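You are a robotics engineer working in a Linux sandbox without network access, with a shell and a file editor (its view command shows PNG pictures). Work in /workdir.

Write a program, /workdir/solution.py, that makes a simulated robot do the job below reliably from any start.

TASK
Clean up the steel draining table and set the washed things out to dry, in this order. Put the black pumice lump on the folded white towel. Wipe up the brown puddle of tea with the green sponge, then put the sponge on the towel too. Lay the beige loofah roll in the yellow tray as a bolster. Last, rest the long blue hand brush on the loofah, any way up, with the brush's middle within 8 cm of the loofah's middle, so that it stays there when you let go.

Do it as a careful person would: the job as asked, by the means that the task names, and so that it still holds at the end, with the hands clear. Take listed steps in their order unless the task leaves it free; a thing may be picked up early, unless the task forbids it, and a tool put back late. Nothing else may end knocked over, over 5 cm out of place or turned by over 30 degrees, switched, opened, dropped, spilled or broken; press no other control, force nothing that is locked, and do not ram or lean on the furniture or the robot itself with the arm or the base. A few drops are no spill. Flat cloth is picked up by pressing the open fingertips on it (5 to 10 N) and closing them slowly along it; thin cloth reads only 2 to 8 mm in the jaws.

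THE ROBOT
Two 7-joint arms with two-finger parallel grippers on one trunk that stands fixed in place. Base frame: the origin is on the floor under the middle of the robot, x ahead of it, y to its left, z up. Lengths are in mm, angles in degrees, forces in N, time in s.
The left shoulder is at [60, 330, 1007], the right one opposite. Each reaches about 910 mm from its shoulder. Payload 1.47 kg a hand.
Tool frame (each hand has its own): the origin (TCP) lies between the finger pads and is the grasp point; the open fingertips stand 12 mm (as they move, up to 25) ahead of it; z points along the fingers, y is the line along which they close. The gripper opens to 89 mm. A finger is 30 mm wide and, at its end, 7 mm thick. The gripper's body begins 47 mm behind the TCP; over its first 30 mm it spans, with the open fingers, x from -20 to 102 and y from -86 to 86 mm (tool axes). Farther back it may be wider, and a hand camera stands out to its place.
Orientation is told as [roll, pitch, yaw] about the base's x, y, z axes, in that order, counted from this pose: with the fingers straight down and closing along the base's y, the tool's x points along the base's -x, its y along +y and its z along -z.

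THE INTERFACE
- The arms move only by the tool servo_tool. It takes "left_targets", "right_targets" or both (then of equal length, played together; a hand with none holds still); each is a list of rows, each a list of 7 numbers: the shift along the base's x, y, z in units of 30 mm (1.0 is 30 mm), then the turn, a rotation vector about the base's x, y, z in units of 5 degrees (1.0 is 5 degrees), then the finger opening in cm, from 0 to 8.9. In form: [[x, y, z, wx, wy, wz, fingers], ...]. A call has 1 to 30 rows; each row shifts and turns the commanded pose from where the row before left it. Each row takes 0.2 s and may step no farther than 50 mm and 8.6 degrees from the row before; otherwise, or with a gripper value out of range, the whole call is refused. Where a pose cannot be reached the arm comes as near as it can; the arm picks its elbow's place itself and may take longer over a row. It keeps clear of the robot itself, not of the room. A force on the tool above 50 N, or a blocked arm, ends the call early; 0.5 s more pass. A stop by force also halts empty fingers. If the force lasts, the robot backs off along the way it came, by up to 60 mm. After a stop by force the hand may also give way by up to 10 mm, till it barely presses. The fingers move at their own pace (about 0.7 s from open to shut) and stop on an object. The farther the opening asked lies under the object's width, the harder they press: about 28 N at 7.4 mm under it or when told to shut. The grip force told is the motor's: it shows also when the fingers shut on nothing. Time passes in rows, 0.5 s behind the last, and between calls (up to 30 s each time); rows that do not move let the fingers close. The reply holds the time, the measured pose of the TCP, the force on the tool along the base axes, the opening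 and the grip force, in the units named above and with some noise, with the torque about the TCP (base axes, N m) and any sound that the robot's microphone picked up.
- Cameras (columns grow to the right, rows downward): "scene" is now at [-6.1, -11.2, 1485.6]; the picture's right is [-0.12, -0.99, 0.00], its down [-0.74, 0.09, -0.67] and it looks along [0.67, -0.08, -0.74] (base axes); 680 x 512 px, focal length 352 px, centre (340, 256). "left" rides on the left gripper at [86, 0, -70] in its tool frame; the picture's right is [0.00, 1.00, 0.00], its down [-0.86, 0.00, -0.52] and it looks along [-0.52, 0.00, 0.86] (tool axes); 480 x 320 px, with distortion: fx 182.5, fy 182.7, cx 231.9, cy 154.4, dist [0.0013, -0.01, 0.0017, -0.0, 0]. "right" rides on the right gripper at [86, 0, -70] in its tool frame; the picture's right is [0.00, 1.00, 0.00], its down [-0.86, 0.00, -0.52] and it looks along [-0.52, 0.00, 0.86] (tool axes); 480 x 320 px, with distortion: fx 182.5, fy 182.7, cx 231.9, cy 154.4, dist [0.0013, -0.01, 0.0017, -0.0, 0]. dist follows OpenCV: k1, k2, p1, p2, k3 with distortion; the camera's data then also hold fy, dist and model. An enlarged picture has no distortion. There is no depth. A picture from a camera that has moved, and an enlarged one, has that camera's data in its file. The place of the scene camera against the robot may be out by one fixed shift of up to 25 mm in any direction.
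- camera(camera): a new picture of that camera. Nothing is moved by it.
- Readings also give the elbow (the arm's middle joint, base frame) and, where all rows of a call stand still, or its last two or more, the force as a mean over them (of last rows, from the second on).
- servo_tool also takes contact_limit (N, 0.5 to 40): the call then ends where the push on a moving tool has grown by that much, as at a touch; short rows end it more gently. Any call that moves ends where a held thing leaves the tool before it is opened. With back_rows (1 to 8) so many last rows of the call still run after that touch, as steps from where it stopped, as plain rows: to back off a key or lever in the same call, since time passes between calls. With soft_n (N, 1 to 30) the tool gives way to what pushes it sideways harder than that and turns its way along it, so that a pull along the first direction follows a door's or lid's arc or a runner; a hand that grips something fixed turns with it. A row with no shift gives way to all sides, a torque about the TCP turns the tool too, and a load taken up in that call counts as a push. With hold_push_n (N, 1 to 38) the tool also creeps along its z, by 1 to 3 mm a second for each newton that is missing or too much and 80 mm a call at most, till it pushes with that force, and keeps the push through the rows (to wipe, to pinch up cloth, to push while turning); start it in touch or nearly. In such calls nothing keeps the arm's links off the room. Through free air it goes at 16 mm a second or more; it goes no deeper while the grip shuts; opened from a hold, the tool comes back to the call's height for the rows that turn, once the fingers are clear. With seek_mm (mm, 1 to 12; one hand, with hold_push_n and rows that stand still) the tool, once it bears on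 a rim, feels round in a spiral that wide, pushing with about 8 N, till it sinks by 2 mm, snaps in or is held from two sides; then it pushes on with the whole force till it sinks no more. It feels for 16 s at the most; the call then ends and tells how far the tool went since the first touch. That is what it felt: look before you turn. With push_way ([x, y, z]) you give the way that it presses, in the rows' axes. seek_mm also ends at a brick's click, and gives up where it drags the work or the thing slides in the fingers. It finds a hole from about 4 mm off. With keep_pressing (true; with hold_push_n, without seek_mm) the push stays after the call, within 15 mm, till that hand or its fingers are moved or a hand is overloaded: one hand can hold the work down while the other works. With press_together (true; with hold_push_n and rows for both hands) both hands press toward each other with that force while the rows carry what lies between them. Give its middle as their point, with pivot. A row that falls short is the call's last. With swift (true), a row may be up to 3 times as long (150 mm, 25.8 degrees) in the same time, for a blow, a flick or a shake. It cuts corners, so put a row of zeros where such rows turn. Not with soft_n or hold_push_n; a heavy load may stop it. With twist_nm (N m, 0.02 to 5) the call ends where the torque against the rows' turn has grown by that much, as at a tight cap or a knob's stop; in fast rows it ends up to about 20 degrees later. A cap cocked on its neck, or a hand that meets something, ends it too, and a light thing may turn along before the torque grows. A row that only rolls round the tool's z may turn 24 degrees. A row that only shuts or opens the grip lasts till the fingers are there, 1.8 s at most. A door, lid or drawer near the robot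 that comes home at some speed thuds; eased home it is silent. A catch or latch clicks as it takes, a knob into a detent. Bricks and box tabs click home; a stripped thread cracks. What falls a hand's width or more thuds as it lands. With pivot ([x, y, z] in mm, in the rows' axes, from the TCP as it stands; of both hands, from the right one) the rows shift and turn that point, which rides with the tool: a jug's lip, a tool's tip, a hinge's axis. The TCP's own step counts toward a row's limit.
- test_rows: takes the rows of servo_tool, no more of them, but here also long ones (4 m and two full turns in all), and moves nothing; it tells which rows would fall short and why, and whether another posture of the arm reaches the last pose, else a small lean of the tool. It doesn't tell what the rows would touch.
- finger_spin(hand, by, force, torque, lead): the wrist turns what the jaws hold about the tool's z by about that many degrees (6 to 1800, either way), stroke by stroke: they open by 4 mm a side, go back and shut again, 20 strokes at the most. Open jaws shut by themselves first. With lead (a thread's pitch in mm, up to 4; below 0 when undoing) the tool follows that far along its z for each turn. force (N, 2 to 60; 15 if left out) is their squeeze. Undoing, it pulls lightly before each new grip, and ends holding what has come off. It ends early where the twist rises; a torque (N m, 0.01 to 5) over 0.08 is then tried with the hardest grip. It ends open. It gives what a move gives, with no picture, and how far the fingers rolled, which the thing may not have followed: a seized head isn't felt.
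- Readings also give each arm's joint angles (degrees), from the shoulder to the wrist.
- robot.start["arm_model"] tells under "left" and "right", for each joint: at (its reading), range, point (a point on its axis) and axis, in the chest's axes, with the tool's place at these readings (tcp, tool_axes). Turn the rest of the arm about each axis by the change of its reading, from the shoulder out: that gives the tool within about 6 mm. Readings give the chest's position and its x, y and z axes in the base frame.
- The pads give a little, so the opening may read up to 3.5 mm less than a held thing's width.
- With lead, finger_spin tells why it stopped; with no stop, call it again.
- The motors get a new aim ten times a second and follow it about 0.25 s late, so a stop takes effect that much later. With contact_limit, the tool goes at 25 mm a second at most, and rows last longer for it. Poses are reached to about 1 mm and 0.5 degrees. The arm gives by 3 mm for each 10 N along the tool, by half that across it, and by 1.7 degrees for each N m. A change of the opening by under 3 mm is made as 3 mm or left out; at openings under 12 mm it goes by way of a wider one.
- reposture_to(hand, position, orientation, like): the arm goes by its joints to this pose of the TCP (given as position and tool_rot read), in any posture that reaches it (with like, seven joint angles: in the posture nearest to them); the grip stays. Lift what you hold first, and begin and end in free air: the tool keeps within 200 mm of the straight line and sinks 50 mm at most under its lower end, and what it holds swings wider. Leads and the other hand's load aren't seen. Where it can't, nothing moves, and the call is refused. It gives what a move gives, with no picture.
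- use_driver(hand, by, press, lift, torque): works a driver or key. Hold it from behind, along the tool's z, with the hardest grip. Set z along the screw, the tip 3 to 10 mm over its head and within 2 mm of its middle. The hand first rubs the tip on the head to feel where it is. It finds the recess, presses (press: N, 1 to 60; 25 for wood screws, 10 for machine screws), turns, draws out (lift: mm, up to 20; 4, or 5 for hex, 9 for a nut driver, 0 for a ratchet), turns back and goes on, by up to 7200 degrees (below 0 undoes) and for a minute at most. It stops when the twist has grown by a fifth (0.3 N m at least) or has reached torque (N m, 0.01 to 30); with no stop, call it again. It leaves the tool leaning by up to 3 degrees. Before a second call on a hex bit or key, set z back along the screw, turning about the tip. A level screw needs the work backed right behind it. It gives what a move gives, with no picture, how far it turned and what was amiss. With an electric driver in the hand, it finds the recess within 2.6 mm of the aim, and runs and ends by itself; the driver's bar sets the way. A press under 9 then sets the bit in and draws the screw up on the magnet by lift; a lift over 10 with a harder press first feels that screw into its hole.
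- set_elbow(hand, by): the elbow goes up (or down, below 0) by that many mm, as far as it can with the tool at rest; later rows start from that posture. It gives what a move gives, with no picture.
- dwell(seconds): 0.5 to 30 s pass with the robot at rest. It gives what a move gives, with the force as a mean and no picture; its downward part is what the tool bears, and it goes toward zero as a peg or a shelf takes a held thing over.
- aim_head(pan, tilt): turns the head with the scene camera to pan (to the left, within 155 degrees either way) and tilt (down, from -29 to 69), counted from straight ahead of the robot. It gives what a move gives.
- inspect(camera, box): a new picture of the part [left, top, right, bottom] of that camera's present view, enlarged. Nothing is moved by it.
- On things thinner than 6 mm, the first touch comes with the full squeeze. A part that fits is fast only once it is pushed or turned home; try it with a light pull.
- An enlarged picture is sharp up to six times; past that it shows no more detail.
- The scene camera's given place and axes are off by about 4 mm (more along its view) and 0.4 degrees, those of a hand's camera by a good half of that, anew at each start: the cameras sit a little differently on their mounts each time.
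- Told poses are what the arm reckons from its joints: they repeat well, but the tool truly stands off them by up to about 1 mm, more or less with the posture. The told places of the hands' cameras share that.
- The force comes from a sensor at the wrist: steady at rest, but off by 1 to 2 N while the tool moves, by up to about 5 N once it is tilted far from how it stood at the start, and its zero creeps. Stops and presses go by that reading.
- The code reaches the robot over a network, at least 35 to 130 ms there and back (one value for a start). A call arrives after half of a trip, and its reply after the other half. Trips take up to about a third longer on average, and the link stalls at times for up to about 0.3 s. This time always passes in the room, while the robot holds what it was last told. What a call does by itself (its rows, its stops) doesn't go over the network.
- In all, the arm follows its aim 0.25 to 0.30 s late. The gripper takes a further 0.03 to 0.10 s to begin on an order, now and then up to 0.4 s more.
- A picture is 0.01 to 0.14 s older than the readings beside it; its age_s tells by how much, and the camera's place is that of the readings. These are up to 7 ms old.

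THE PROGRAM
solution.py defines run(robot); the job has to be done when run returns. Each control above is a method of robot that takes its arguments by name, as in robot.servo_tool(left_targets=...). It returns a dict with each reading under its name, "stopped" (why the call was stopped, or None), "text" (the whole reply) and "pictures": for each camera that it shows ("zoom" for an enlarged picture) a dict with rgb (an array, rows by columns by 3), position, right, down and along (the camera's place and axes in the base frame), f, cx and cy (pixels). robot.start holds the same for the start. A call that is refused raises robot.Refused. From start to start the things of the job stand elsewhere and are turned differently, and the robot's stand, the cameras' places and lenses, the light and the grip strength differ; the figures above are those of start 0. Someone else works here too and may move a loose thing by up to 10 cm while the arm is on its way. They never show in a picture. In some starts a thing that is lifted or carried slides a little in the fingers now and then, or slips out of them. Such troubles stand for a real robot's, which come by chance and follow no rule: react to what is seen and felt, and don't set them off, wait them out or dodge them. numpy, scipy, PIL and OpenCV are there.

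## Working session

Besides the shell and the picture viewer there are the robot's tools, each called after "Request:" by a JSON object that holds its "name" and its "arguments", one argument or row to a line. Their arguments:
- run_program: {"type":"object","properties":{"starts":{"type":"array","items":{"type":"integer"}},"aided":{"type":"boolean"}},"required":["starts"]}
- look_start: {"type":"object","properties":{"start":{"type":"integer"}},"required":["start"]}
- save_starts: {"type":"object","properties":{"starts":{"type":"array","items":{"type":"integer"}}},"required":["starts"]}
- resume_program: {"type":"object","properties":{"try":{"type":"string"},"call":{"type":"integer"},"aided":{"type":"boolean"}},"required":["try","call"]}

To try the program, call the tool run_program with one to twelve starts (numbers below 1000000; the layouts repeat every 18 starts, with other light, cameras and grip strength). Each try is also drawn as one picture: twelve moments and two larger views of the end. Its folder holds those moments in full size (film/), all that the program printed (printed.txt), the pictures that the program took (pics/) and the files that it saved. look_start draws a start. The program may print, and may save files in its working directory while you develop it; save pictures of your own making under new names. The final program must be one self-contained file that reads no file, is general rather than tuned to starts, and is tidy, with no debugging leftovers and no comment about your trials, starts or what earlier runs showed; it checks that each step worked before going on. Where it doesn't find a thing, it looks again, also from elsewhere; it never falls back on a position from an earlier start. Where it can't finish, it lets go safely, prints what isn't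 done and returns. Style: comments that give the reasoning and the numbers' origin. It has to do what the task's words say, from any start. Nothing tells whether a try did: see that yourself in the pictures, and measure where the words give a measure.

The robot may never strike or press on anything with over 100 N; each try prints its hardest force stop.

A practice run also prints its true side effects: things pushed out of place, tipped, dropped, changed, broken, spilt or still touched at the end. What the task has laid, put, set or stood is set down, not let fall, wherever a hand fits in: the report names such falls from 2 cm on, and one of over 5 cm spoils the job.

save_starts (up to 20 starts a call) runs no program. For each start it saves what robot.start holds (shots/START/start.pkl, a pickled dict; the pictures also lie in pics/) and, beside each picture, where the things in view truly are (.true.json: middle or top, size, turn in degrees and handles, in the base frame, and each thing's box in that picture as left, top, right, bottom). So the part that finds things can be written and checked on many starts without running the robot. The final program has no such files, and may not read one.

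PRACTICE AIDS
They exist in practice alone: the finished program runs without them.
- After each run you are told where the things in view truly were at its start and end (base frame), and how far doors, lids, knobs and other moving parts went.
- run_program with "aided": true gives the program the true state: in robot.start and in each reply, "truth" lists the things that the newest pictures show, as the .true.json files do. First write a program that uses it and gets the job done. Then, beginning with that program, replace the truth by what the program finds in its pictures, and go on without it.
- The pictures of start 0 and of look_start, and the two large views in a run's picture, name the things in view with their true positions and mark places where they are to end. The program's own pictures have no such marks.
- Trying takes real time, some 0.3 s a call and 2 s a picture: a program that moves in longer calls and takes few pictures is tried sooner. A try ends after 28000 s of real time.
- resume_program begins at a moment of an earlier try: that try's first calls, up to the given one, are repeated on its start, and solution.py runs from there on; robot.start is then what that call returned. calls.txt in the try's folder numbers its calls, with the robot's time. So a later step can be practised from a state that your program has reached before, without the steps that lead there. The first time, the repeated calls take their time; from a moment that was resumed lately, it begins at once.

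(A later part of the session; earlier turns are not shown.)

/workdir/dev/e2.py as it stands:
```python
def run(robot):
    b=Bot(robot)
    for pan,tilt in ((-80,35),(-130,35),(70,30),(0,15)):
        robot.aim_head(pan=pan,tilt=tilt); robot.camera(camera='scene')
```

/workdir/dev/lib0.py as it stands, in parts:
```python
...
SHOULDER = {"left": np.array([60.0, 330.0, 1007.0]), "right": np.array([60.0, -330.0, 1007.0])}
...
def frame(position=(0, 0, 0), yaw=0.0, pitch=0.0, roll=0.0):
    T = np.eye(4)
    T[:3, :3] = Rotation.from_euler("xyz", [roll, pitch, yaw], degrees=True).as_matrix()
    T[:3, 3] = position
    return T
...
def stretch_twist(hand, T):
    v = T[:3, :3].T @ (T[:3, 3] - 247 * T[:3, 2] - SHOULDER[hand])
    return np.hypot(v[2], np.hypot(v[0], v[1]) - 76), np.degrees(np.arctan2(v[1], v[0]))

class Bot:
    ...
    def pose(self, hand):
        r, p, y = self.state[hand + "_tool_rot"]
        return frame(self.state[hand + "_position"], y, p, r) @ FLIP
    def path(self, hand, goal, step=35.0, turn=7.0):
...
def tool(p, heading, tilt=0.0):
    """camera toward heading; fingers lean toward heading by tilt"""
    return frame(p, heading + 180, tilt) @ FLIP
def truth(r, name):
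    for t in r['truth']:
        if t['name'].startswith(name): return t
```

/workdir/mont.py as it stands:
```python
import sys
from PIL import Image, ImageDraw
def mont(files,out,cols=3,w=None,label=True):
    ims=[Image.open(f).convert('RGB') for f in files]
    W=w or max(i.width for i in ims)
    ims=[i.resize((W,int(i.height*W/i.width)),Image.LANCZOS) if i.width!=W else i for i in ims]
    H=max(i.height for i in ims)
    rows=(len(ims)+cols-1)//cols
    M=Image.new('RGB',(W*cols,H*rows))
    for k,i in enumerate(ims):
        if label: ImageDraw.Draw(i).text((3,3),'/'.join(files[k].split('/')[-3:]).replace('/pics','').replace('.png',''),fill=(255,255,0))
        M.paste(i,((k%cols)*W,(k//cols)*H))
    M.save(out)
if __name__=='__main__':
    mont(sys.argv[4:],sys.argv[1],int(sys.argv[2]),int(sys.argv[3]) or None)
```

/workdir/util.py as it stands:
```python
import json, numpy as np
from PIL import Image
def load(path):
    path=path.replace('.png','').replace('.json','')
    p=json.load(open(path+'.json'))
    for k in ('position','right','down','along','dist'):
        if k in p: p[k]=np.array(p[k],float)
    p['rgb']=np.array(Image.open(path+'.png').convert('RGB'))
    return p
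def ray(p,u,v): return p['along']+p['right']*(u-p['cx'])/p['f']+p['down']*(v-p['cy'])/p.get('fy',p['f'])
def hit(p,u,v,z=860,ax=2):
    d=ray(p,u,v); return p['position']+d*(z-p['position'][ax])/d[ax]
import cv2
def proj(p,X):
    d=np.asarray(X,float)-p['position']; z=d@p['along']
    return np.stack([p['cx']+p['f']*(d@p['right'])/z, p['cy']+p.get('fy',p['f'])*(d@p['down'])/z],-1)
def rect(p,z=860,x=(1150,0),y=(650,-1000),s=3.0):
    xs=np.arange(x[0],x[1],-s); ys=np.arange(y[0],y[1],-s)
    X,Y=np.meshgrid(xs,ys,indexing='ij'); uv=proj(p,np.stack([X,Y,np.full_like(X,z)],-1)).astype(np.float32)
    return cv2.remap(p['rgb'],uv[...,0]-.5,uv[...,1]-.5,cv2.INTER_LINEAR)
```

View /workdir/v/a.png

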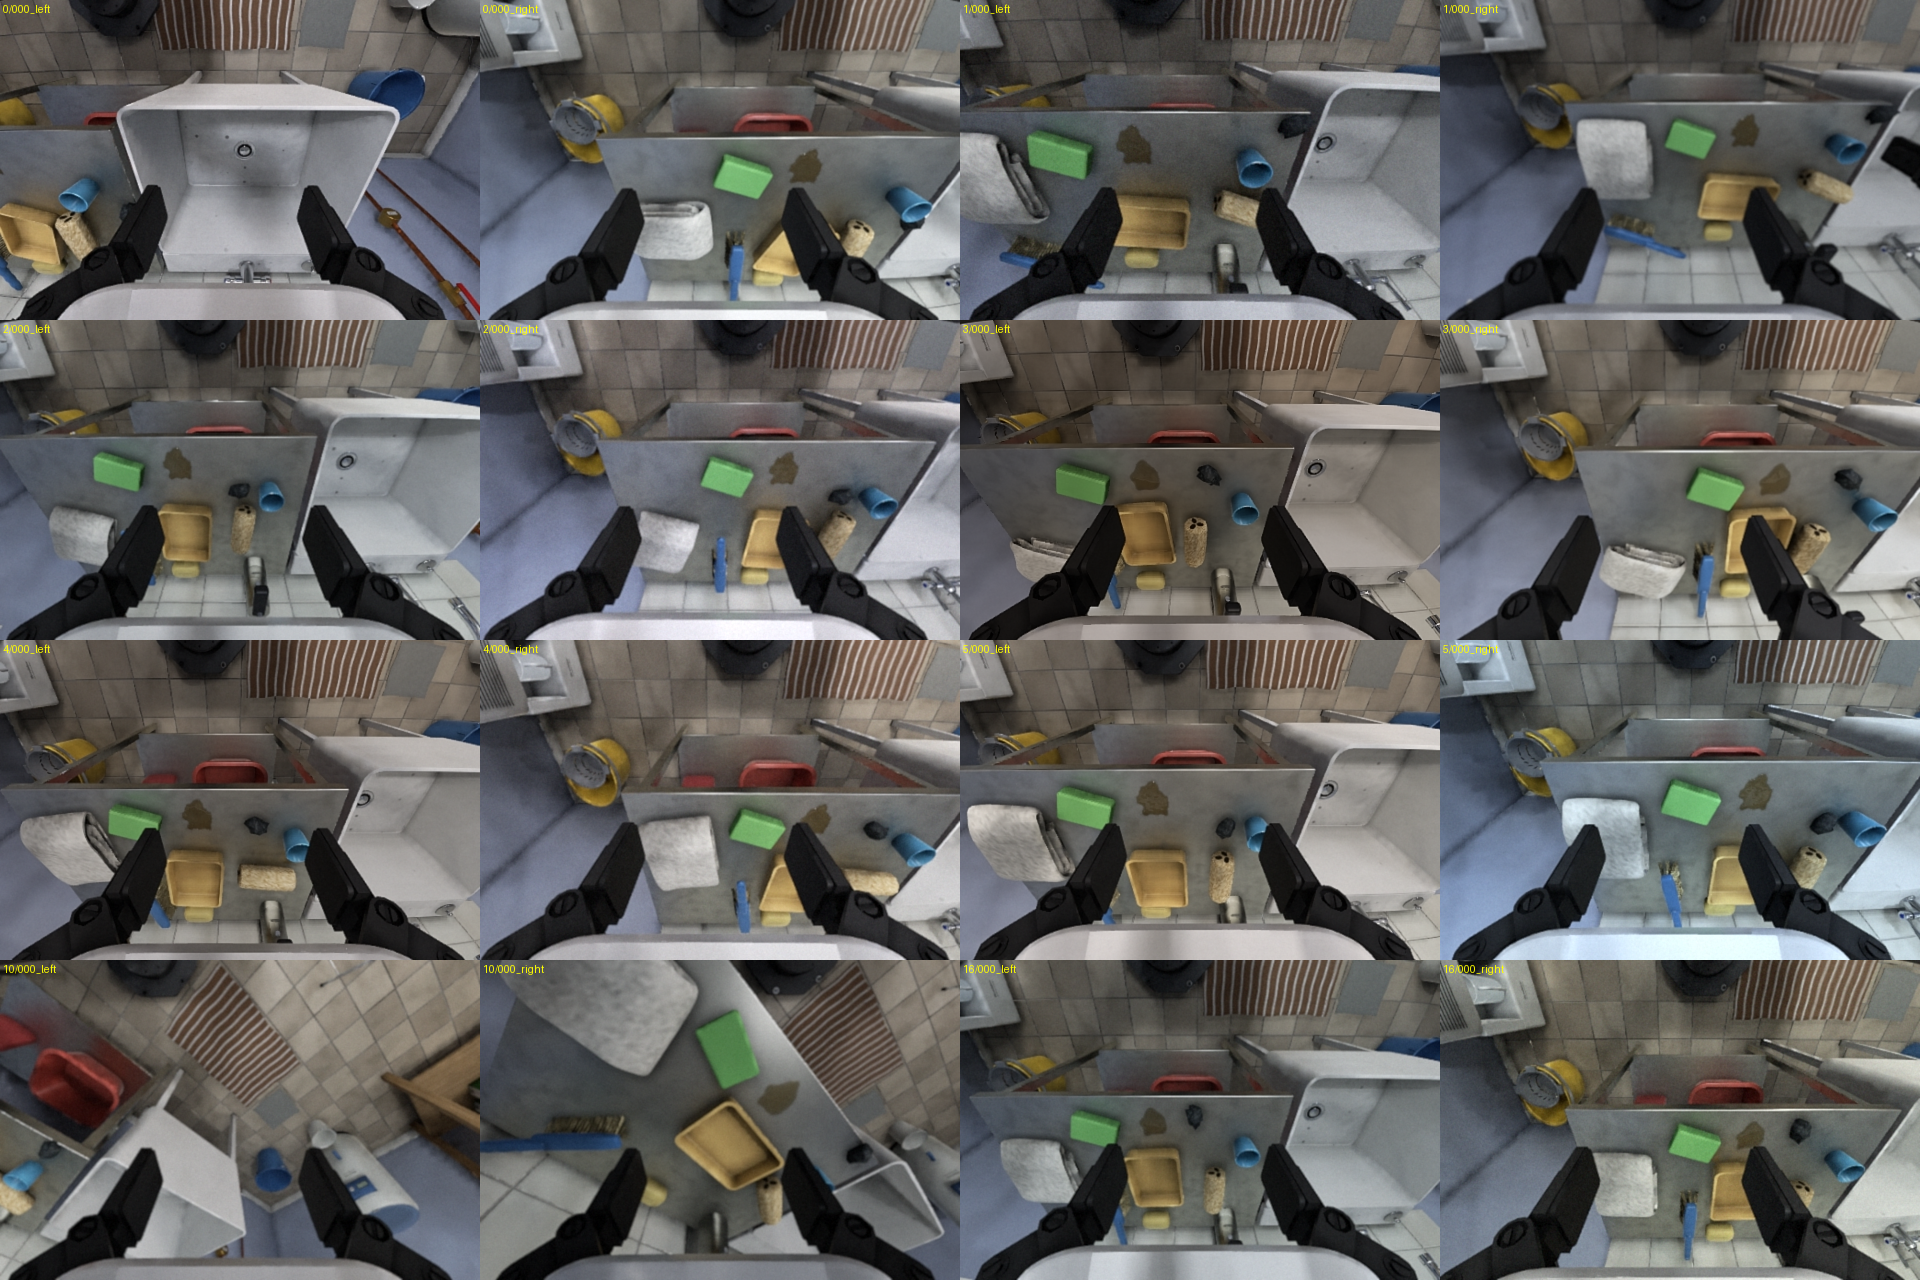

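```bash
cd /workdir && python mont.py v/a.png 3 640 runs/003_start1/pics/{009_zoom,010_zoom,012_right,013_zoom,016_right,017_zoom}.png runs/028_start13/pics/{061_zoom,074_left,082_left}.png; python - <<'E'
import util,glob,json
for f in sorted(glob.glob('runs/003_start1/pics/*zoom.png')):
    p=util.load(f); print(f,p['rgb'].shape,p['f'],p['cx'],p['cy'])
for s in range(18):
    p=util.load(f'shots/{s}/pics/000_left.png'); q=util.load(f'shots/{s}/pics/000_scene.png'); print(s,p['f'],p.get('dist'),q['f'],q.get('dist'),q['position'])
E
grep -n inspect dev/e2.py dev/e3.py
```

```text
runs/003_start1/pics/009_zoom.png (512, 680, 3) 2022.1 -132.4 590.0
runs/003_start1/pics/010_zoom.png (512, 680, 3) 1933.1 823.2 667.3
runs/003_start1/pics/013_zoom.png (320, 480, 3) 235.1 228.1 208.0
runs/003_start1/pics/017_zoom.png (320, 480, 3) 235.1 228.1 208.0
0 182.5 [ 0.0013 -0.01    0.0017 -0.      0.    ] 352.1 None [  -6.1  -11.2 1485.6]
1 182.5 [ 0.0013 -0.01    0.0017 -0.      0.    ] 336.0 None [  -2.3    9.8 1491. ]
2 182.5 [ 0.0013 -0.01    0.0017 -0.      0.    ] 270.2 None [-8.0000e-01 -1.9300e+01  1.4957e+03]
3 182.5 [ 0.0013 -0.01    0.0017 -0.      0.    ] 283.1 None [   4.     7.2 1501.7]
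4 182.5 [ 0.0013 -0.01    0.0017 -0.      0.    ] 272.5 None [   2.1   14.9 1499.6]
5 182.5 [ 0.0013 -0.01    0.0017 -0.      0.    ] 335.8 None [ 2.000e-01 -8.600e+00  1.495e+03]
6 182.5 [ 0.0013 -0.01    0.0017 -0.      0.    ] 253.5 None [  -6.4  -14.7 1485.8]
7 182.5 [ 0.0013 -0.01    0.0017 -0.      0.    ] 261.7 None [   4.9   19.2 1506.6]
8 182.5 [ 0.0013 -0.01    0.0017 -0.      0.    ] 275.2 None [  -2.7   14.2 1491.1]
9 182.5 [ 0.0013 -0.01    0.0017 -0.      0.    ] 339.9 None [   3.3  -12.8 1501.2]
10 182.5 [ 0.0013 -0.01    0.0017 -0.      0.    ] 323.7 None [ -28.9  -66.7 1489.1]
11 182.5 [ 0.0013 -0.01    0.0017 -0.      0.    ] 300.5 None [ -10.3  -12.9 1480.5]
12 182.5 [ 0.0013 -0.01    0.0017 -0.      0.    ] 309.2 None [-4.2000e+00 -3.0000e-01  1.4873e+03]
13 182.5 [ 0.0013 -0.01    0.0017 -0.      0.    ] 294.2 None [  -8.4    4.2 1481.8]
14 182.5 [ 0.0013 -0.01    0.0017 -0.      0.    ] 329.5 None [   2.6   10.3 1499.4]
15 182.5 [ 0.0013 -0.01    0.0017 -0.      0.    ] 321.8 None [  -7.    -4.8 1483.7]
16 182.5 [ 0.0013 -0.01    0.0017 -0.      0.    ] 317.2 None [ 7.000e-01 -2.590e+01  1.501e+03]
17 182.5 [ 0.0013 -0.01    0.0017 -0.      0.    ] 334.1 None [  -2.4    6.1 1490.3]
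dev/e3.py:49:        r=robot.inspect(camera='scene',box=[220,140,400,290]); print(truth(r,'hand brush'),truth(r,'loofah'))
```

View /workdir/v/a.png

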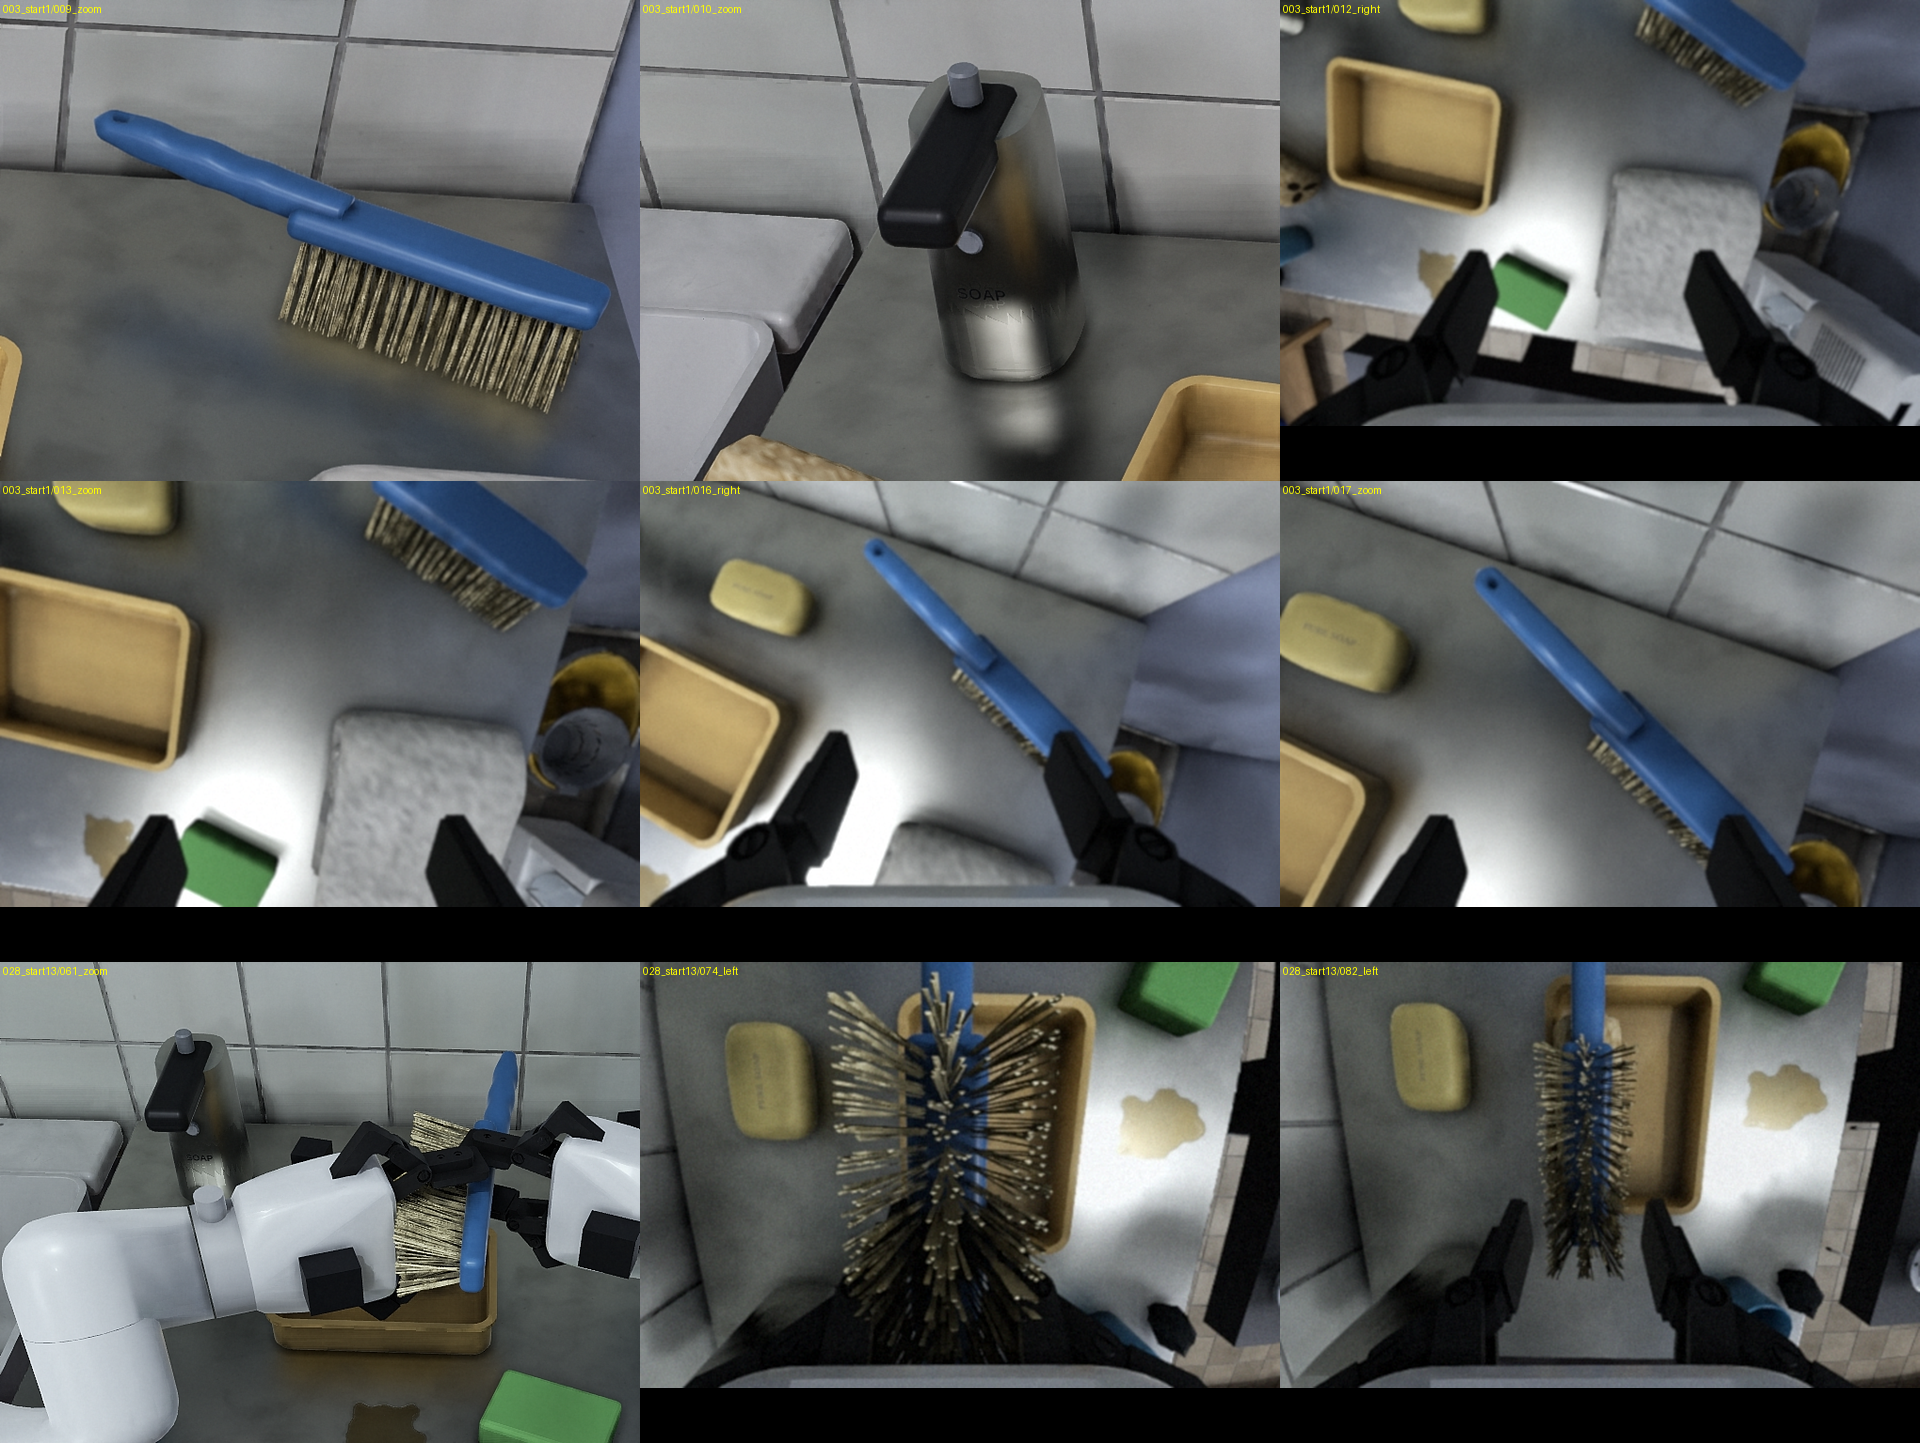

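```bash
cd /workdir && cat > dev/e18.py <<'E'
import pickle, json
def both(b, goals):
    rows={h:b.rows(h,b.path(h,g,45,8)) for h,g in goals.items()}
    n=max(map(len,rows.values()))
    for h in rows: rows[h]+= [[0]*6+[8.9]]*(n-len(rows[h]))
    for i in range(0,n,30):
        b.state=b.robot.servo_tool(**{h+'_targets':r[i:i+30] for h,r in rows.items()})
    for h,g in goals.items(): print(h,(b.pose(h)-g)[:3,3].round(),stretch_twist(h,g),b.state[h+'_joint angles'],b.state[h+'_elbow'],b.state['stopped'])
def run(robot):
    b=Bot(robot)
    W=frame(yaw=-45 if robot.start['head pan, tilt'][0]<-30 else 0)
    goals={}
    for h,s in (('left',1),('right',-1)):
        for back in range(0,300,20):
            g=W@tool((450-back,s*430,1110),s*115,-20)
            if stretch_twist(h,g)[0]<620: break
        goals[h]=g
    both(b,goals)
    log=[]
    def keep(r):
        log.append(dict(state={k:v for k,v in b.state.items() if k not in('pictures','truth')},truth=r['truth'],pic=list(r['pictures'].values())[0],name=list(r['pictures'])[0])); return log[-1]['pic']
    p=keep(robot.camera(camera='scene'))
    P=np.array([(W@[x,y,z,1])[:3] for x in(390,1020) for y in(-440,460) for z in(860,)]+[(W@[900,0,1050,1])[:3]])
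    d=P-p['position']; uv=np.c_[p['cx']+p['f']*(d@p['right'])/(d@p['along']),p['cy']+p['f']*(d@p['down'])/(d@p['along'])]
    keep(robot.inspect(camera='scene',box=[*map(int,np.maximum(uv.min(0),0)),*map(int,np.minimum(uv.max(0),(680,512)))]))
    keep(robot.camera(camera='left')); keep(robot.camera(camera='right'))
    pickle.dump(dict(log=log,start={k:v for k,v in robot.start.items()}),open('log.pkl','wb'))
E
cat dev/lib0.py dev/e18.py > solution.py
```

```text
(no output)
```

Request:
{"name": "run_program", "arguments": {
  "starts": [18,19,20,21,22,28],
  "aided": true
}}

```text
start 18: the program ran to its end; ended at 10 s after 6 calls; force stops 0; side effects: none; picture: runs/030_start18/film.png
truly, at the start (base frame, mm): pumice lump middle [646.0, 326.0, 874.0], turned 147.0 degrees; folded hand towel middle [666.0, -302.0, 887.0], turned -88.0 degrees; sponge middle [500.0, -120.0, 876.0]; loofah middle [719.0, 180.0, 891.0], turned 180.0 degrees; pocket finds tray inside top [735.0, 31.0, 864.0], turned -20.0 degrees; hand brush middle [830.0, -120.0, 899.0], turned 180.0 degrees
truly, at the end (base frame, mm): pumice lump middle [646.0, 326.0, 874.0], turned 147.0 degrees; folded hand towel middle [666.0, -302.0, 887.0], turned -88.0 degrees; sponge middle [500.0, -120.0, 876.0]; loofah middle [719.0, 180.0, 891.0], turned 180.0 degrees; pocket finds tray inside top [735.0, 31.0, 864.0], turned -20.0 degrees; hand brush middle [830.0, -120.0, 899.0], turned 180.0 degrees; dosing cup middle [565.0, 250.0, 888.0], turned 180.0 degrees; tap spout middle [835.0, 650.0, 1130.0], turned to 0.0 degrees (shut 0.0, open 60.0)
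truly, parts that move: tap spout turns from 0 (shut) to 60 (open) degrees: 0 at the start, 0 to 0 on the way, 0 at the end
left [-1. -0.  1.] (np.float64(461.0243578375012), np.float64(104.85276533321013)) [-29.5, -15.9, 2.9, 111.9, 20.7, 84.9, 86.6] [34.8, 313.0, 1302.9] None
right [-1. -1.  2.] (np.float64(461.0243578375015), np.float64(-104.85276533321013)) [-5.1, -16.6, -17.7, 111.9, 15.2, 83.3, 91.3] [23.0, -343.0, 1302.0] None

start 19: the program ran to its end; ended at 10 s after 6 calls; force stops 0; side effects: none; picture: runs/030_start19/film.png
truly, at the start (base frame, mm): pumice lump middle [438.0, 420.0, 874.0], turned -67.0 degrees; folded hand towel middle [570.0, -200.0, 887.0], turned 180.0 degrees; sponge middle [500.0, -20.0, 876.0]; loofah middle [638.0, 357.0, 891.0], turned 65.0 degrees; pocket finds tray inside top [689.0, 123.0, 864.0], turned -96.0 degrees; hand brush middle [852.0, -144.0, 899.0], turned -116.0 degrees; dosing cup middle [516.0, 350.0, 888.0], turned 180.0 degrees; pocket finds tray middle [689.0, 123.0, 880.0], turned -96.0 degrees
truly, at the end (base frame, mm): pumice lump middle [438.0, 420.0, 874.0], turned -67.0 degrees; folded hand towel middle [570.0, -200.0, 887.0], turned 180.0 degrees; sponge middle [500.0, -20.0, 876.0]; loofah middle [638.0, 357.0, 891.0], turned 65.0 degrees; pocket finds tray inside top [689.0, 123.0, 864.0], turned -96.0 degrees; hand brush middle [852.0, -144.0, 899.0], turned -116.0 degrees; dosing cup middle [516.0, 350.0, 888.0], turned 180.0 degrees; sensor soap dispenser power button middle [802.0, 330.0, 955.0], slid to -0.0 (shut 0.0, open 3.0); sensor soap dispenser pump rod middle [836.0, 330.0, 1026.0], slid to -0.0 (shut 0.0, open 13.0); sensor soap dispenser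 middle [811.0, 330.0, 938.0], turned -90.0 degrees
truly, parts that move: sensor soap dispenser pump rod slides from 0 (shut) to 13 (open) mm: -0 at the start, -0 to -0 on the way, -0 at the end; sensor soap dispenser power button slides from 0 (shut) to 3 (open) mm: -0 at the start, -0 to -0 on the way, -0 at the end
left [-0. -1.  1.] (np.float64(461.0243578375012), np.float64(104.85276533321013)) [-1.4, -17.4, -20.4, 112.5, 14.0, 82.4, 92.6] [19.0, 347.0, 1301.0] None
right [-2.  0. -0.] (np.float64(461.0243578375015), np.float64(-104.85276533321013)) [-24.4, -16.3, -1.5, 112.6, 19.8, 84.2, 87.0] [29.9, -318.0, 1303.0] None

start 20: the program ran to its end; ended at 10 s after 6 calls; force stops 0; side effects: none; picture: runs/030_start20/film.png
truly, at the start (base frame, mm): pumice lump middle [560.0, 173.0, 874.0], turned 102.0 degrees; folded hand towel middle [741.0, -306.0, 887.0], turned -21.0 degrees; sponge middle [500.0, -120.0, 876.0]; loofah middle [685.0, 183.0, 891.0], turned 175.0 degrees; pocket finds tray inside top [713.0, 18.0, 864.0], turned -5.0 degrees; hand brush middle [788.0, -129.0, 899.0], turned 1.0 degrees; dosing cup middle [563.0, 250.0, 888.0], turned 180.0 degrees
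truly, at the end (base frame, mm): pumice lump middle [560.0, 173.0, 874.0], turned 102.0 degrees; folded hand towel middle [741.0, -306.0, 887.0], turned -21.0 degrees; sponge middle [500.0, -120.0, 876.0]; loofah middle [685.0, 183.0, 891.0], turned 175.0 degrees; pocket finds tray inside top [713.0, 18.0, 864.0], turned -5.0 degrees; hand brush middle [788.0, -129.0, 899.0], turned 1.0 degrees; dosing cup middle [563.0, 250.0, 888.0], turned 180.0 degrees; tap spout middle [835.0, 650.0, 1130.0], turned to 0.0 degrees (shut 0.0, open 60.0)
truly, parts that move: tap spout turns from 0 (shut) to 60 (open) degrees: 0 at the start, 0 to 0 on the way, 0 at the end
left [-0.  1. -0.] (np.float64(461.0243578375012), np.float64(104.85276533321013)) [-11.1, -16.4, -12.8, 112.4, 16.7, 83.2, 89.7] [25.1, 335.1, 1302.9] None
right [0. 1. 1.] (np.float64(461.0243578375015), np.float64(-104.85276533321013)) [-9.9, -16.2, -13.4, 111.8, 16.3, 83.6, 90.2] [25.9, -336.1, 1303.1] None

start 21: the program ran to its end; ended at 10 s after 6 calls; force stops 0; side effects: none; picture: runs/030_start21/film.png
truly, at the start (base frame, mm): pumice lump middle [479.0, 217.0, 874.0], turned -128.0 degrees; folded hand towel middle [789.0, -249.0, 887.0], turned -109.0 degrees; sponge middle [500.0, -70.0, 876.0]; loofah middle [683.0, 186.0, 891.0], turned -1.0 degrees; pocket finds tray inside top [663.0, 52.0, 864.0], turned 5.0 degrees; hand brush middle [824.0, -70.0, 899.0], turned 180.0 degrees; dosing cup middle [559.0, 300.0, 888.0], turned 180.0 degrees; pocket finds tray middle [663.0, 52.0, 880.0], turned 5.0 degrees
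truly, at the end (base frame, mm): pumice lump middle [479.0, 217.0, 874.0], turned -128.0 degrees; folded hand towel middle [789.0, -249.0, 887.0], turned -109.0 degrees; sponge middle [500.0, -70.0, 876.0]; loofah middle [683.0, 186.0, 891.0], turned -1.0 degrees; pocket finds tray inside top [663.0, 52.0, 864.0], turned 5.0 degrees; hand brush middle [824.0, -70.0, 899.0], turned 180.0 degrees; dosing cup middle [559.0, 300.0, 888.0], turned 180.0 degrees
left [-2. -1. -0.] (np.float64(461.0243578375012), np.float64(104.85276533321013)) [-14.5, -16.3, -9.6, 112.4, 17.2, 83.7, 89.5] [26.1, 329.9, 1302.9] None
right [ 1. -1.  1.] (np.float64(461.0243578375015), np.float64(-104.85276533321013)) [-6.5, -16.2, -16.5, 111.8, 15.6, 83.3, 90.7] [25.1, -341.1, 1302.1] None

start 22: the program ran to its end; ended at 10 s after 6 calls; force stops 0; side effects: none; picture: runs/030_start22/film.png
truly, at the start (base frame, mm): pumice lump middle [558.0, 207.0, 874.0], turned 62.0 degrees; folded hand towel middle [643.0, -240.0, 887.0], turned 7.0 degrees; sponge middle [550.0, -70.0, 876.0]; loofah middle [720.0, 241.0, 891.0], turned 81.0 degrees; pocket finds tray inside top [747.0, 50.0, 864.0], turned -4.0 degrees; hand brush middle [804.0, -82.0, 899.0], turned 8.0 degrees
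truly, at the end (base frame, mm): pumice lump middle [558.0, 207.0, 874.0], turned 62.0 degrees; folded hand towel middle [643.0, -240.0, 887.0], turned 7.0 degrees; sponge middle [550.0, -70.0, 876.0]; loofah middle [720.0, 241.0, 891.0], turned 81.0 degrees; pocket finds tray inside top [747.0, 50.0, 864.0], turned -4.0 degrees; hand brush middle [804.0, -82.0, 899.0], turned 8.0 degrees; dosing cup middle [599.0, 300.0, 888.0], turned 180.0 degrees
left [-0.  0.  0.] (np.float64(461.0243578375012), np.float64(104.85276533321013)) [-27.4, -16.0, 1.0, 112.2, 20.4, 84.4, 86.7] [34.2, 315.0, 1302.9] None
right [-0. -1.  1.] (np.float64(461.0243578375015), np.float64(-104.85276533321013)) [-10.2, -16.3, -13.4, 112.1, 16.3, 83.3, 90.2] [25.0, -336.2, 1303.0] None

start 28: the program ran to its end; ended at 10 s after 6 calls; force stops 0; side effects: none; picture: runs/030_start28/film.png
truly, at the start (base frame, mm): pumice lump middle [569.0, -54.0, 874.0], turned 132.0 degrees; folded hand towel middle [243.0, -549.0, 887.0], turned -130.0 degrees; sponge middle [340.0, -368.0, 876.0]; loofah middle [713.0, -245.0, 891.0], turned 11.0 degrees; pocket finds tray inside top [538.0, -354.0, 864.0], turned -141.0 degrees; hand brush middle [497.0, -713.0, 899.0], turned 90.0 degrees; pocket finds tray middle [538.0, -354.0, 880.0], turned -141.0 degrees; dosing cup middle [640.0, -145.0, 888.0], turned 135.0 degrees
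truly, at the end (base frame, mm): pumice lump middle [569.0, -54.0, 874.0], turned 132.0 degrees; folded hand towel middle [243.0, -549.0, 887.0], turned -130.0 degrees; sponge middle [340.0, -368.0, 876.0]; loofah middle [713.0, -245.0, 891.0], turned 11.0 degrees; pocket finds tray inside top [538.0, -354.0, 864.0], turned -141.0 degrees; hand brush middle [497.0, -713.0, 899.0], turned 90.0 degrees; pocket finds tray middle [538.0, -354.0, 880.0], turned -141.0 degrees; laundry soap middle [689.0, -562.0, 878.0], turned -135.0 degrees; dosing cup middle [640.0, -145.0, 888.0], turned 135.0 degrees; sensor soap dispenser pump rod middle [852.0, -385.0, 1026.0], slid to -0.0 (shut 0.0, open 13.0); sensor soap dispenser power button middle [828.0, -361.0, 955.0], slid to -0.0 (shut 0.0, open 3.0); sensor soap dispenser middle [834.0, -367.0, 938.0], turned -135.0 degrees
truly, parts that move: sensor soap dispenser pump rod slides from 0 (shut) to 13 (open) mm: -0 at the start, -0 to -0 on the way, -0 at the end; sensor soap dispenser power button slides from 0 (shut) to 3 (open) mm: -0 at the start, -0 to -0 on the way, -0 at the end
left [-1. -2. -1.] (np.float64(461.0243578375012), np.float64(104.85276533321013)) [-20.1, -16.1, -4.8, 112.3, 18.6, 84.0, 88.3] [29.9, 324.0, 1303.1] None
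right [-0. -0. -0.] (np.float64(461.0243578375015), np.float64(-104.85276533321013)) [-42.2, -16.4, 13.3, 111.9, 23.7, 85.9, 83.6] [43.1, -298.1, 1302.1] None
```

```bash
cd /workdir; ls runs | tail -7; ls runs/$(ls runs | tail -1)
```

```text
029_start13
030_start18
030_start19
030_start20
030_start21
030_start22
030_start28
calls.txt
film
film.png
log.pkl
pics
printed.txt
solution.py
```

```bash
cd /workdir && ls runs/030_start18/pics; F=""; for s in 18 19 21 28; do F="$F $(ls runs/030_start$s/pics/*.png | grep -v 000_)"; done; python mont.py v/a.png 4 500 $F; python - <<'E'
import pickle
print(pickle.load(open('runs/030_start28/log.pkl','rb'))['start']['text'])
E
```

```text
000_left.json
000_left.png
000_right.json
000_right.png
000_scene.json
000_scene.png
004_scene.json
004_scene.png
005_zoom.json
005_zoom.png
006_left.json
006_left.png
007_right.json
007_right.png
time_s: 0.0
left_position: [391.5, -14.6, 1118.2]
left_tool_rot: [0.0, -0.1, -0.1]
left_wrist_force: [0.0, 0.0, 0.0]
left_moment: [0.0, 0.0, 0.0]
left_opening: 88.9
left_grasp_force: 0.1
left_joint angles: [38.7, 0.9, 7.5, 91.1, -0.1, 88.0, -133.9]
left_elbow: [99.9, 289.1, 1299.0]
right_position: [343.0, -368.7, 1176.1]
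right_tool_rot: [0.0, 0.0, -0.1]
right_wrist_force: [0.0, 0.0, 0.0]
right_moment: [0.0, 0.0, 0.0]
right_opening: 88.9
right_grasp_force: 0.0
right_joint angles: [-55.2, -39.0, 26.4, 110.7, 16.8, 104.7, 150.3]
right_elbow: [-4.9, -195.1, 1264.1]
chest position: [-0.0, -0.1, 1007.0]
chest axes: [[1.0, 0.0, 0.0], [0.0, 1.0, 0.0], [0.0, 0.0, 1.0]]
head pan, tilt: [-29.8, 51.5]
```

View /workdir/v/a.png

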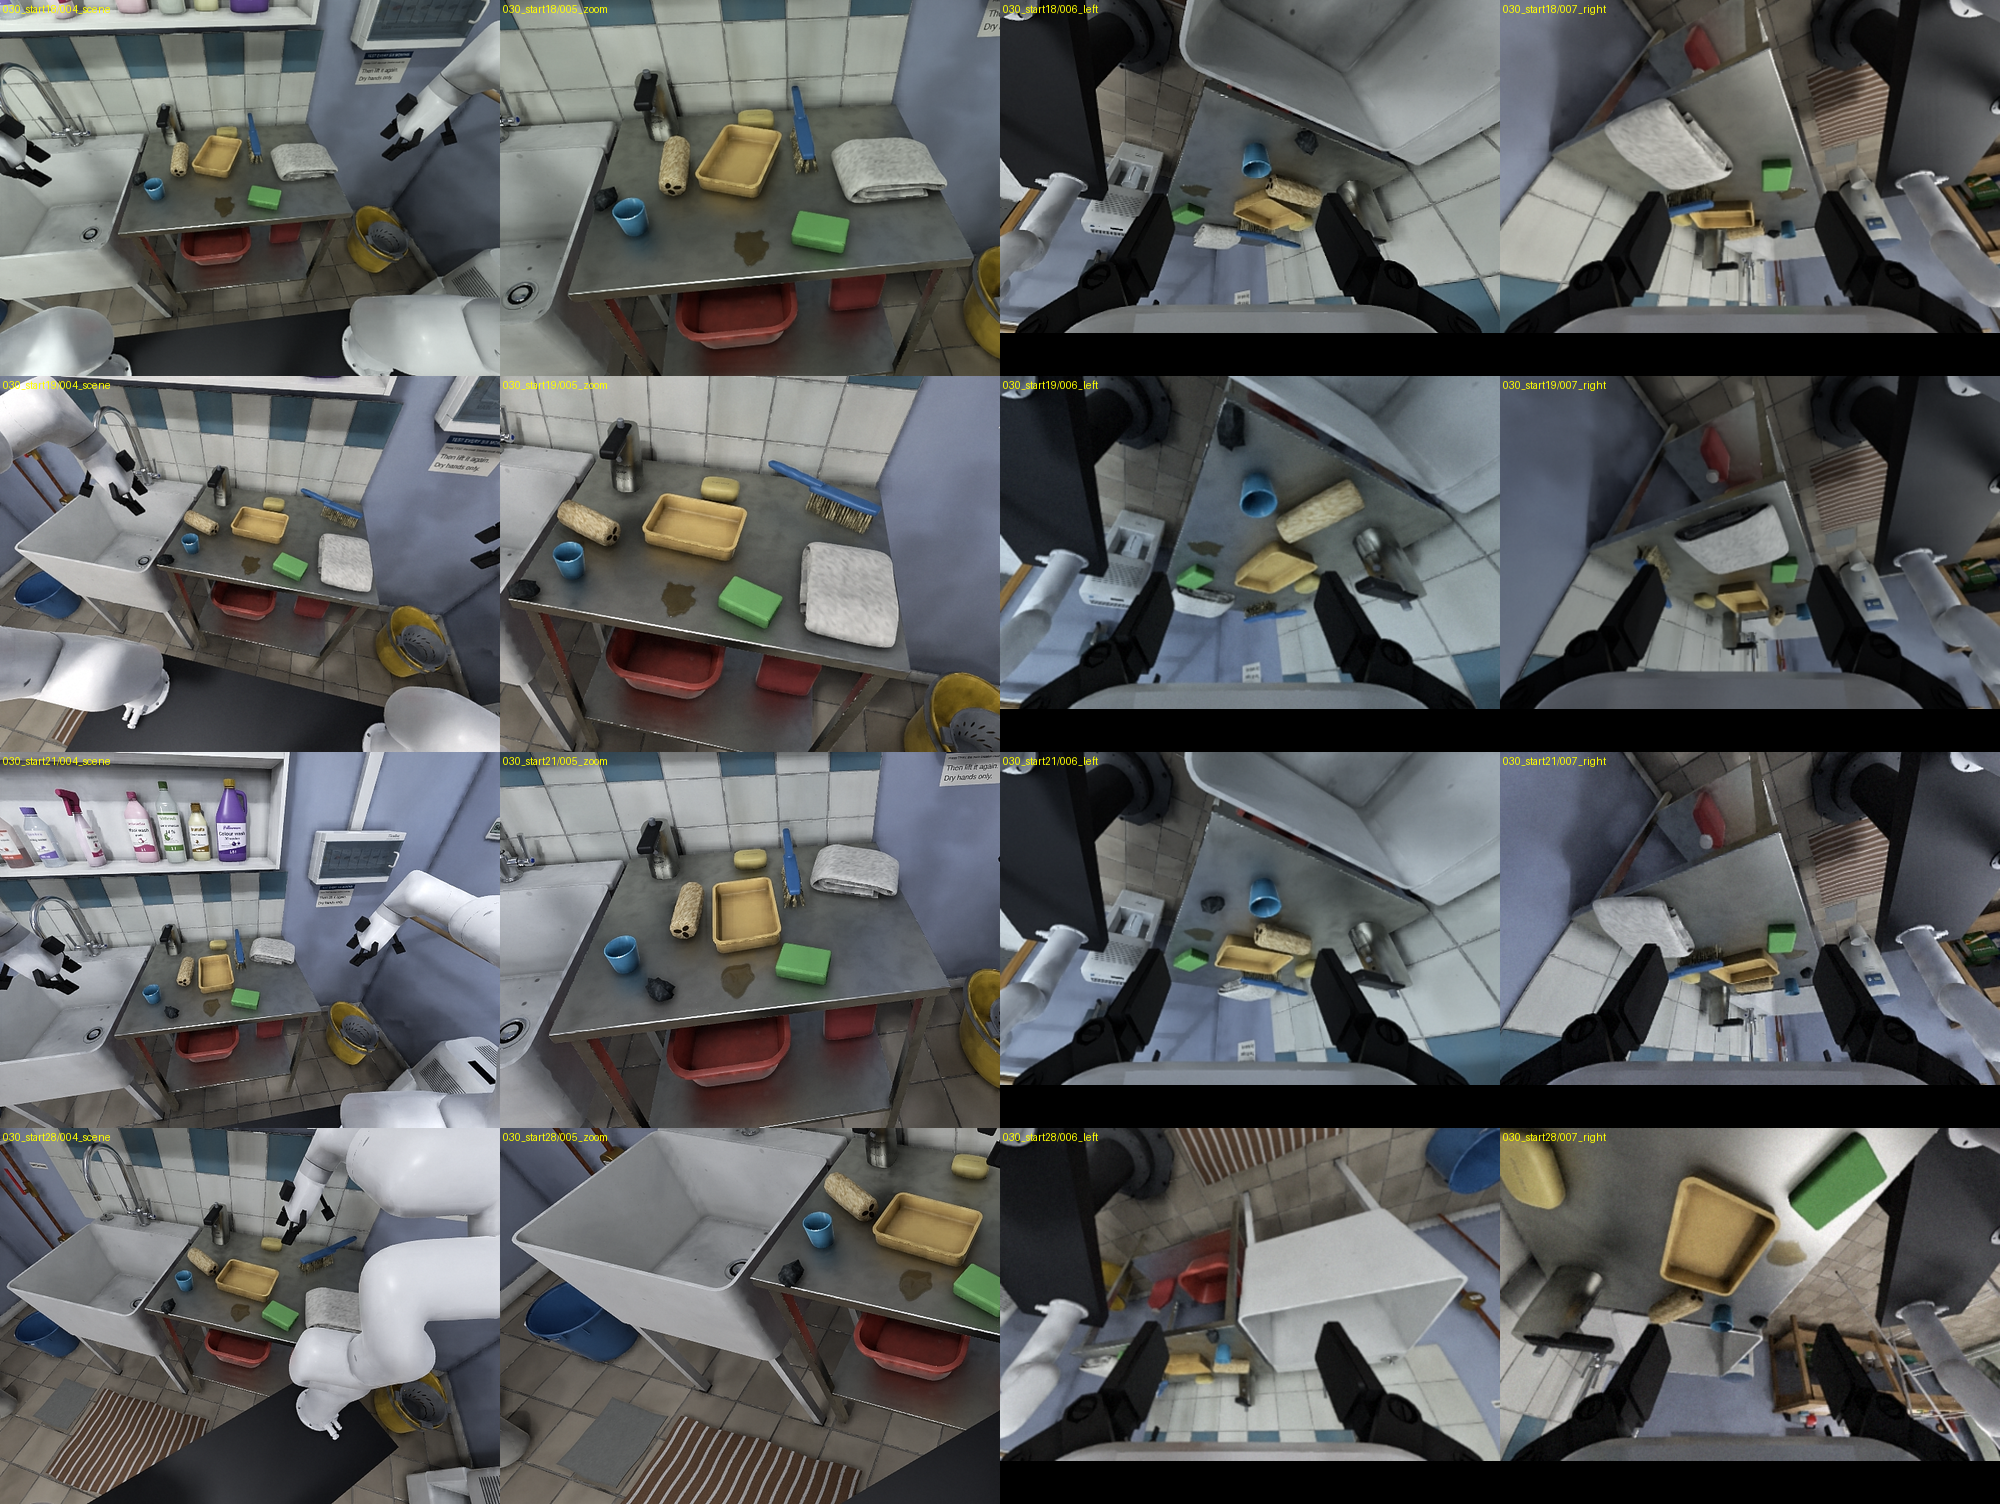

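View /workdir/runs/030_start28/film.png

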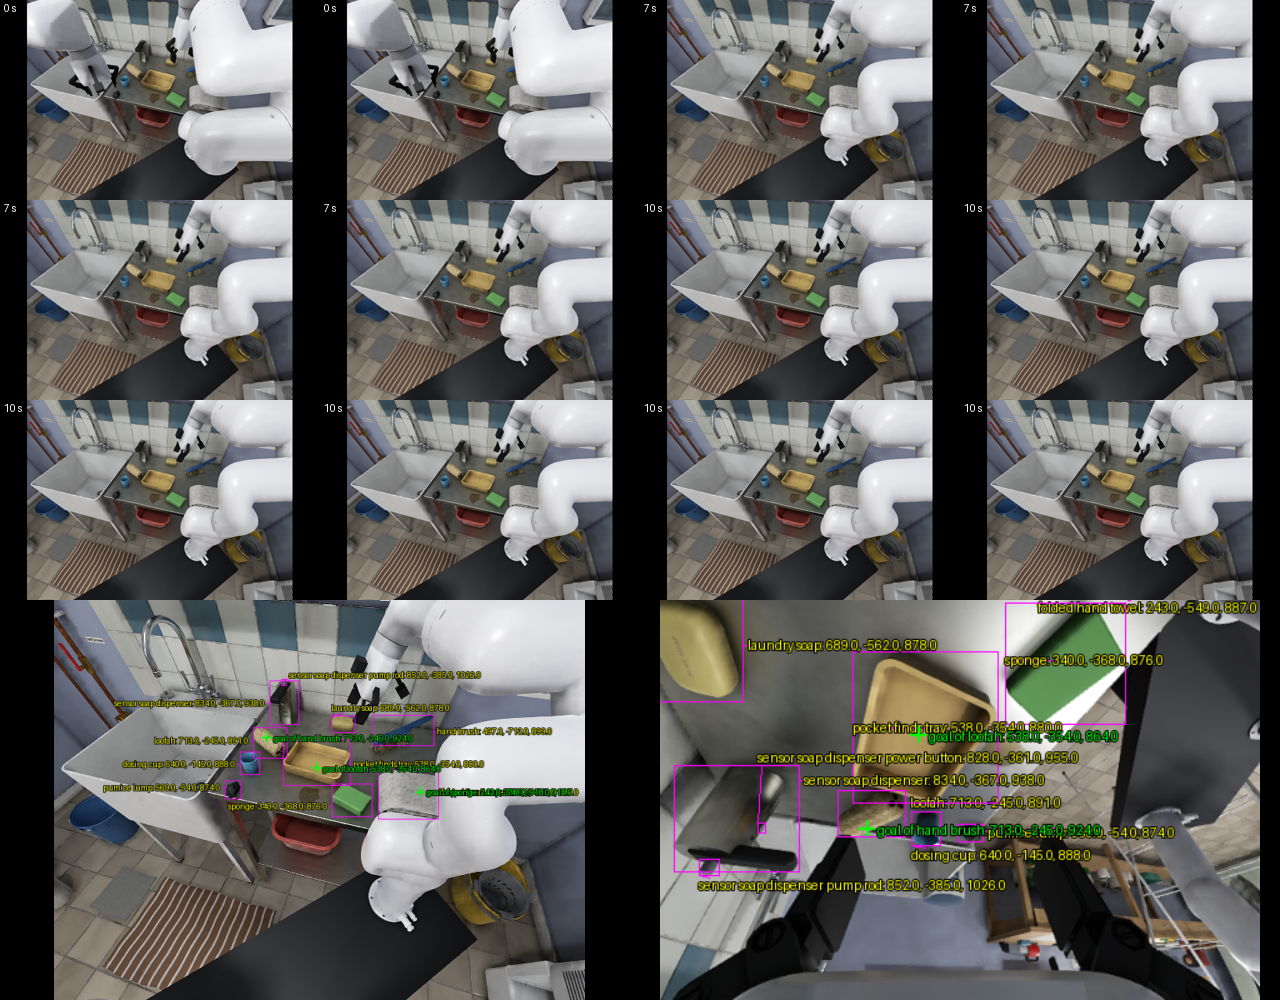

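```bash
cd /workdir && cat > dev/e18.py <<'E'
import pickle, json
def both(b, goals):
    rows={h:b.rows(h,b.path(h,g,45,8)) for h,g in goals.items()}
    n=max(map(len,rows.values()))
    for h in rows: rows[h]+= [[0]*6+[8.9]]*(n-len(rows[h]))
    for i in range(0,n,30):
        b.state=b.robot.servo_tool(**{h+'_targets':r[i:i+30] for h,r in rows.items()})
    for h,g in goals.items():
        if np.abs((b.pose(h)-g)[:3,3]).max()>4: print(h,(b.pose(h)-g)[:3,3].round(),stretch_twist(h,g),b.state[h+'_joint angles'],b.state[h+'_elbow'],b.state['stopped'])
def run(robot):
    b=Bot(robot)
    yaw=-45 if truth(robot.start,'sponge')['centre'][1]<-250 else 0
    W=frame(yaw=yaw)
    log=[]
    def keep(r):
        log.append(dict(state={k:v for k,v in b.state.items() if k not in('pictures','truth')},truth=r['truth'],pic=list(r['pictures'].values())[0],name=list(r['pictures'])[0])); return log[-1]['pic']
    park=lambda yaw:{h:frame(SHOULDER[h],yaw)@tool((280,s*120,90),s*20) for h,s in (('left',1),('right',-1))}
    both(b,park(0))
    p=keep(robot.camera(camera='scene'))
    if yaw: both(b,park(yaw))
    P=np.array([(W@[x,y,z,1])[:3] for x in(390,1020) for y in(-440,460) for z in(860,)]+[(W@[900,0,1050,1])[:3]])
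    d=P-p['position']; uv=np.c_[p['cx']+p['f']*(d@p['right'])/(d@p['along']),p['cy']+p['f']*(d@p['down'])/(d@p['along'])]
    keep(robot.inspect(camera='scene',box=[*map(int,np.maximum(uv.min(0),0)),*map(int,np.minimum(uv.max(0),(680,512)))]))
    goals={}
    for h,s in (('left',1),('right',-1)):
        for back in range(0,300,20):
            g=W@tool((640-back,s*190,1100),0,15)
            if stretch_twist(h,g)[0]<620: break
        goals[h]=g
    both(b,goals)
    keep(robot.camera(camera='left')); keep(robot.camera(camera='right'))
    pickle.dump(dict(log=log,start={k:v for k,v in robot.start.items()}),open('log.pkl','wb'))
E
cat dev/lib0.py dev/e18.py > solution.py
```

```text
(no output)
```

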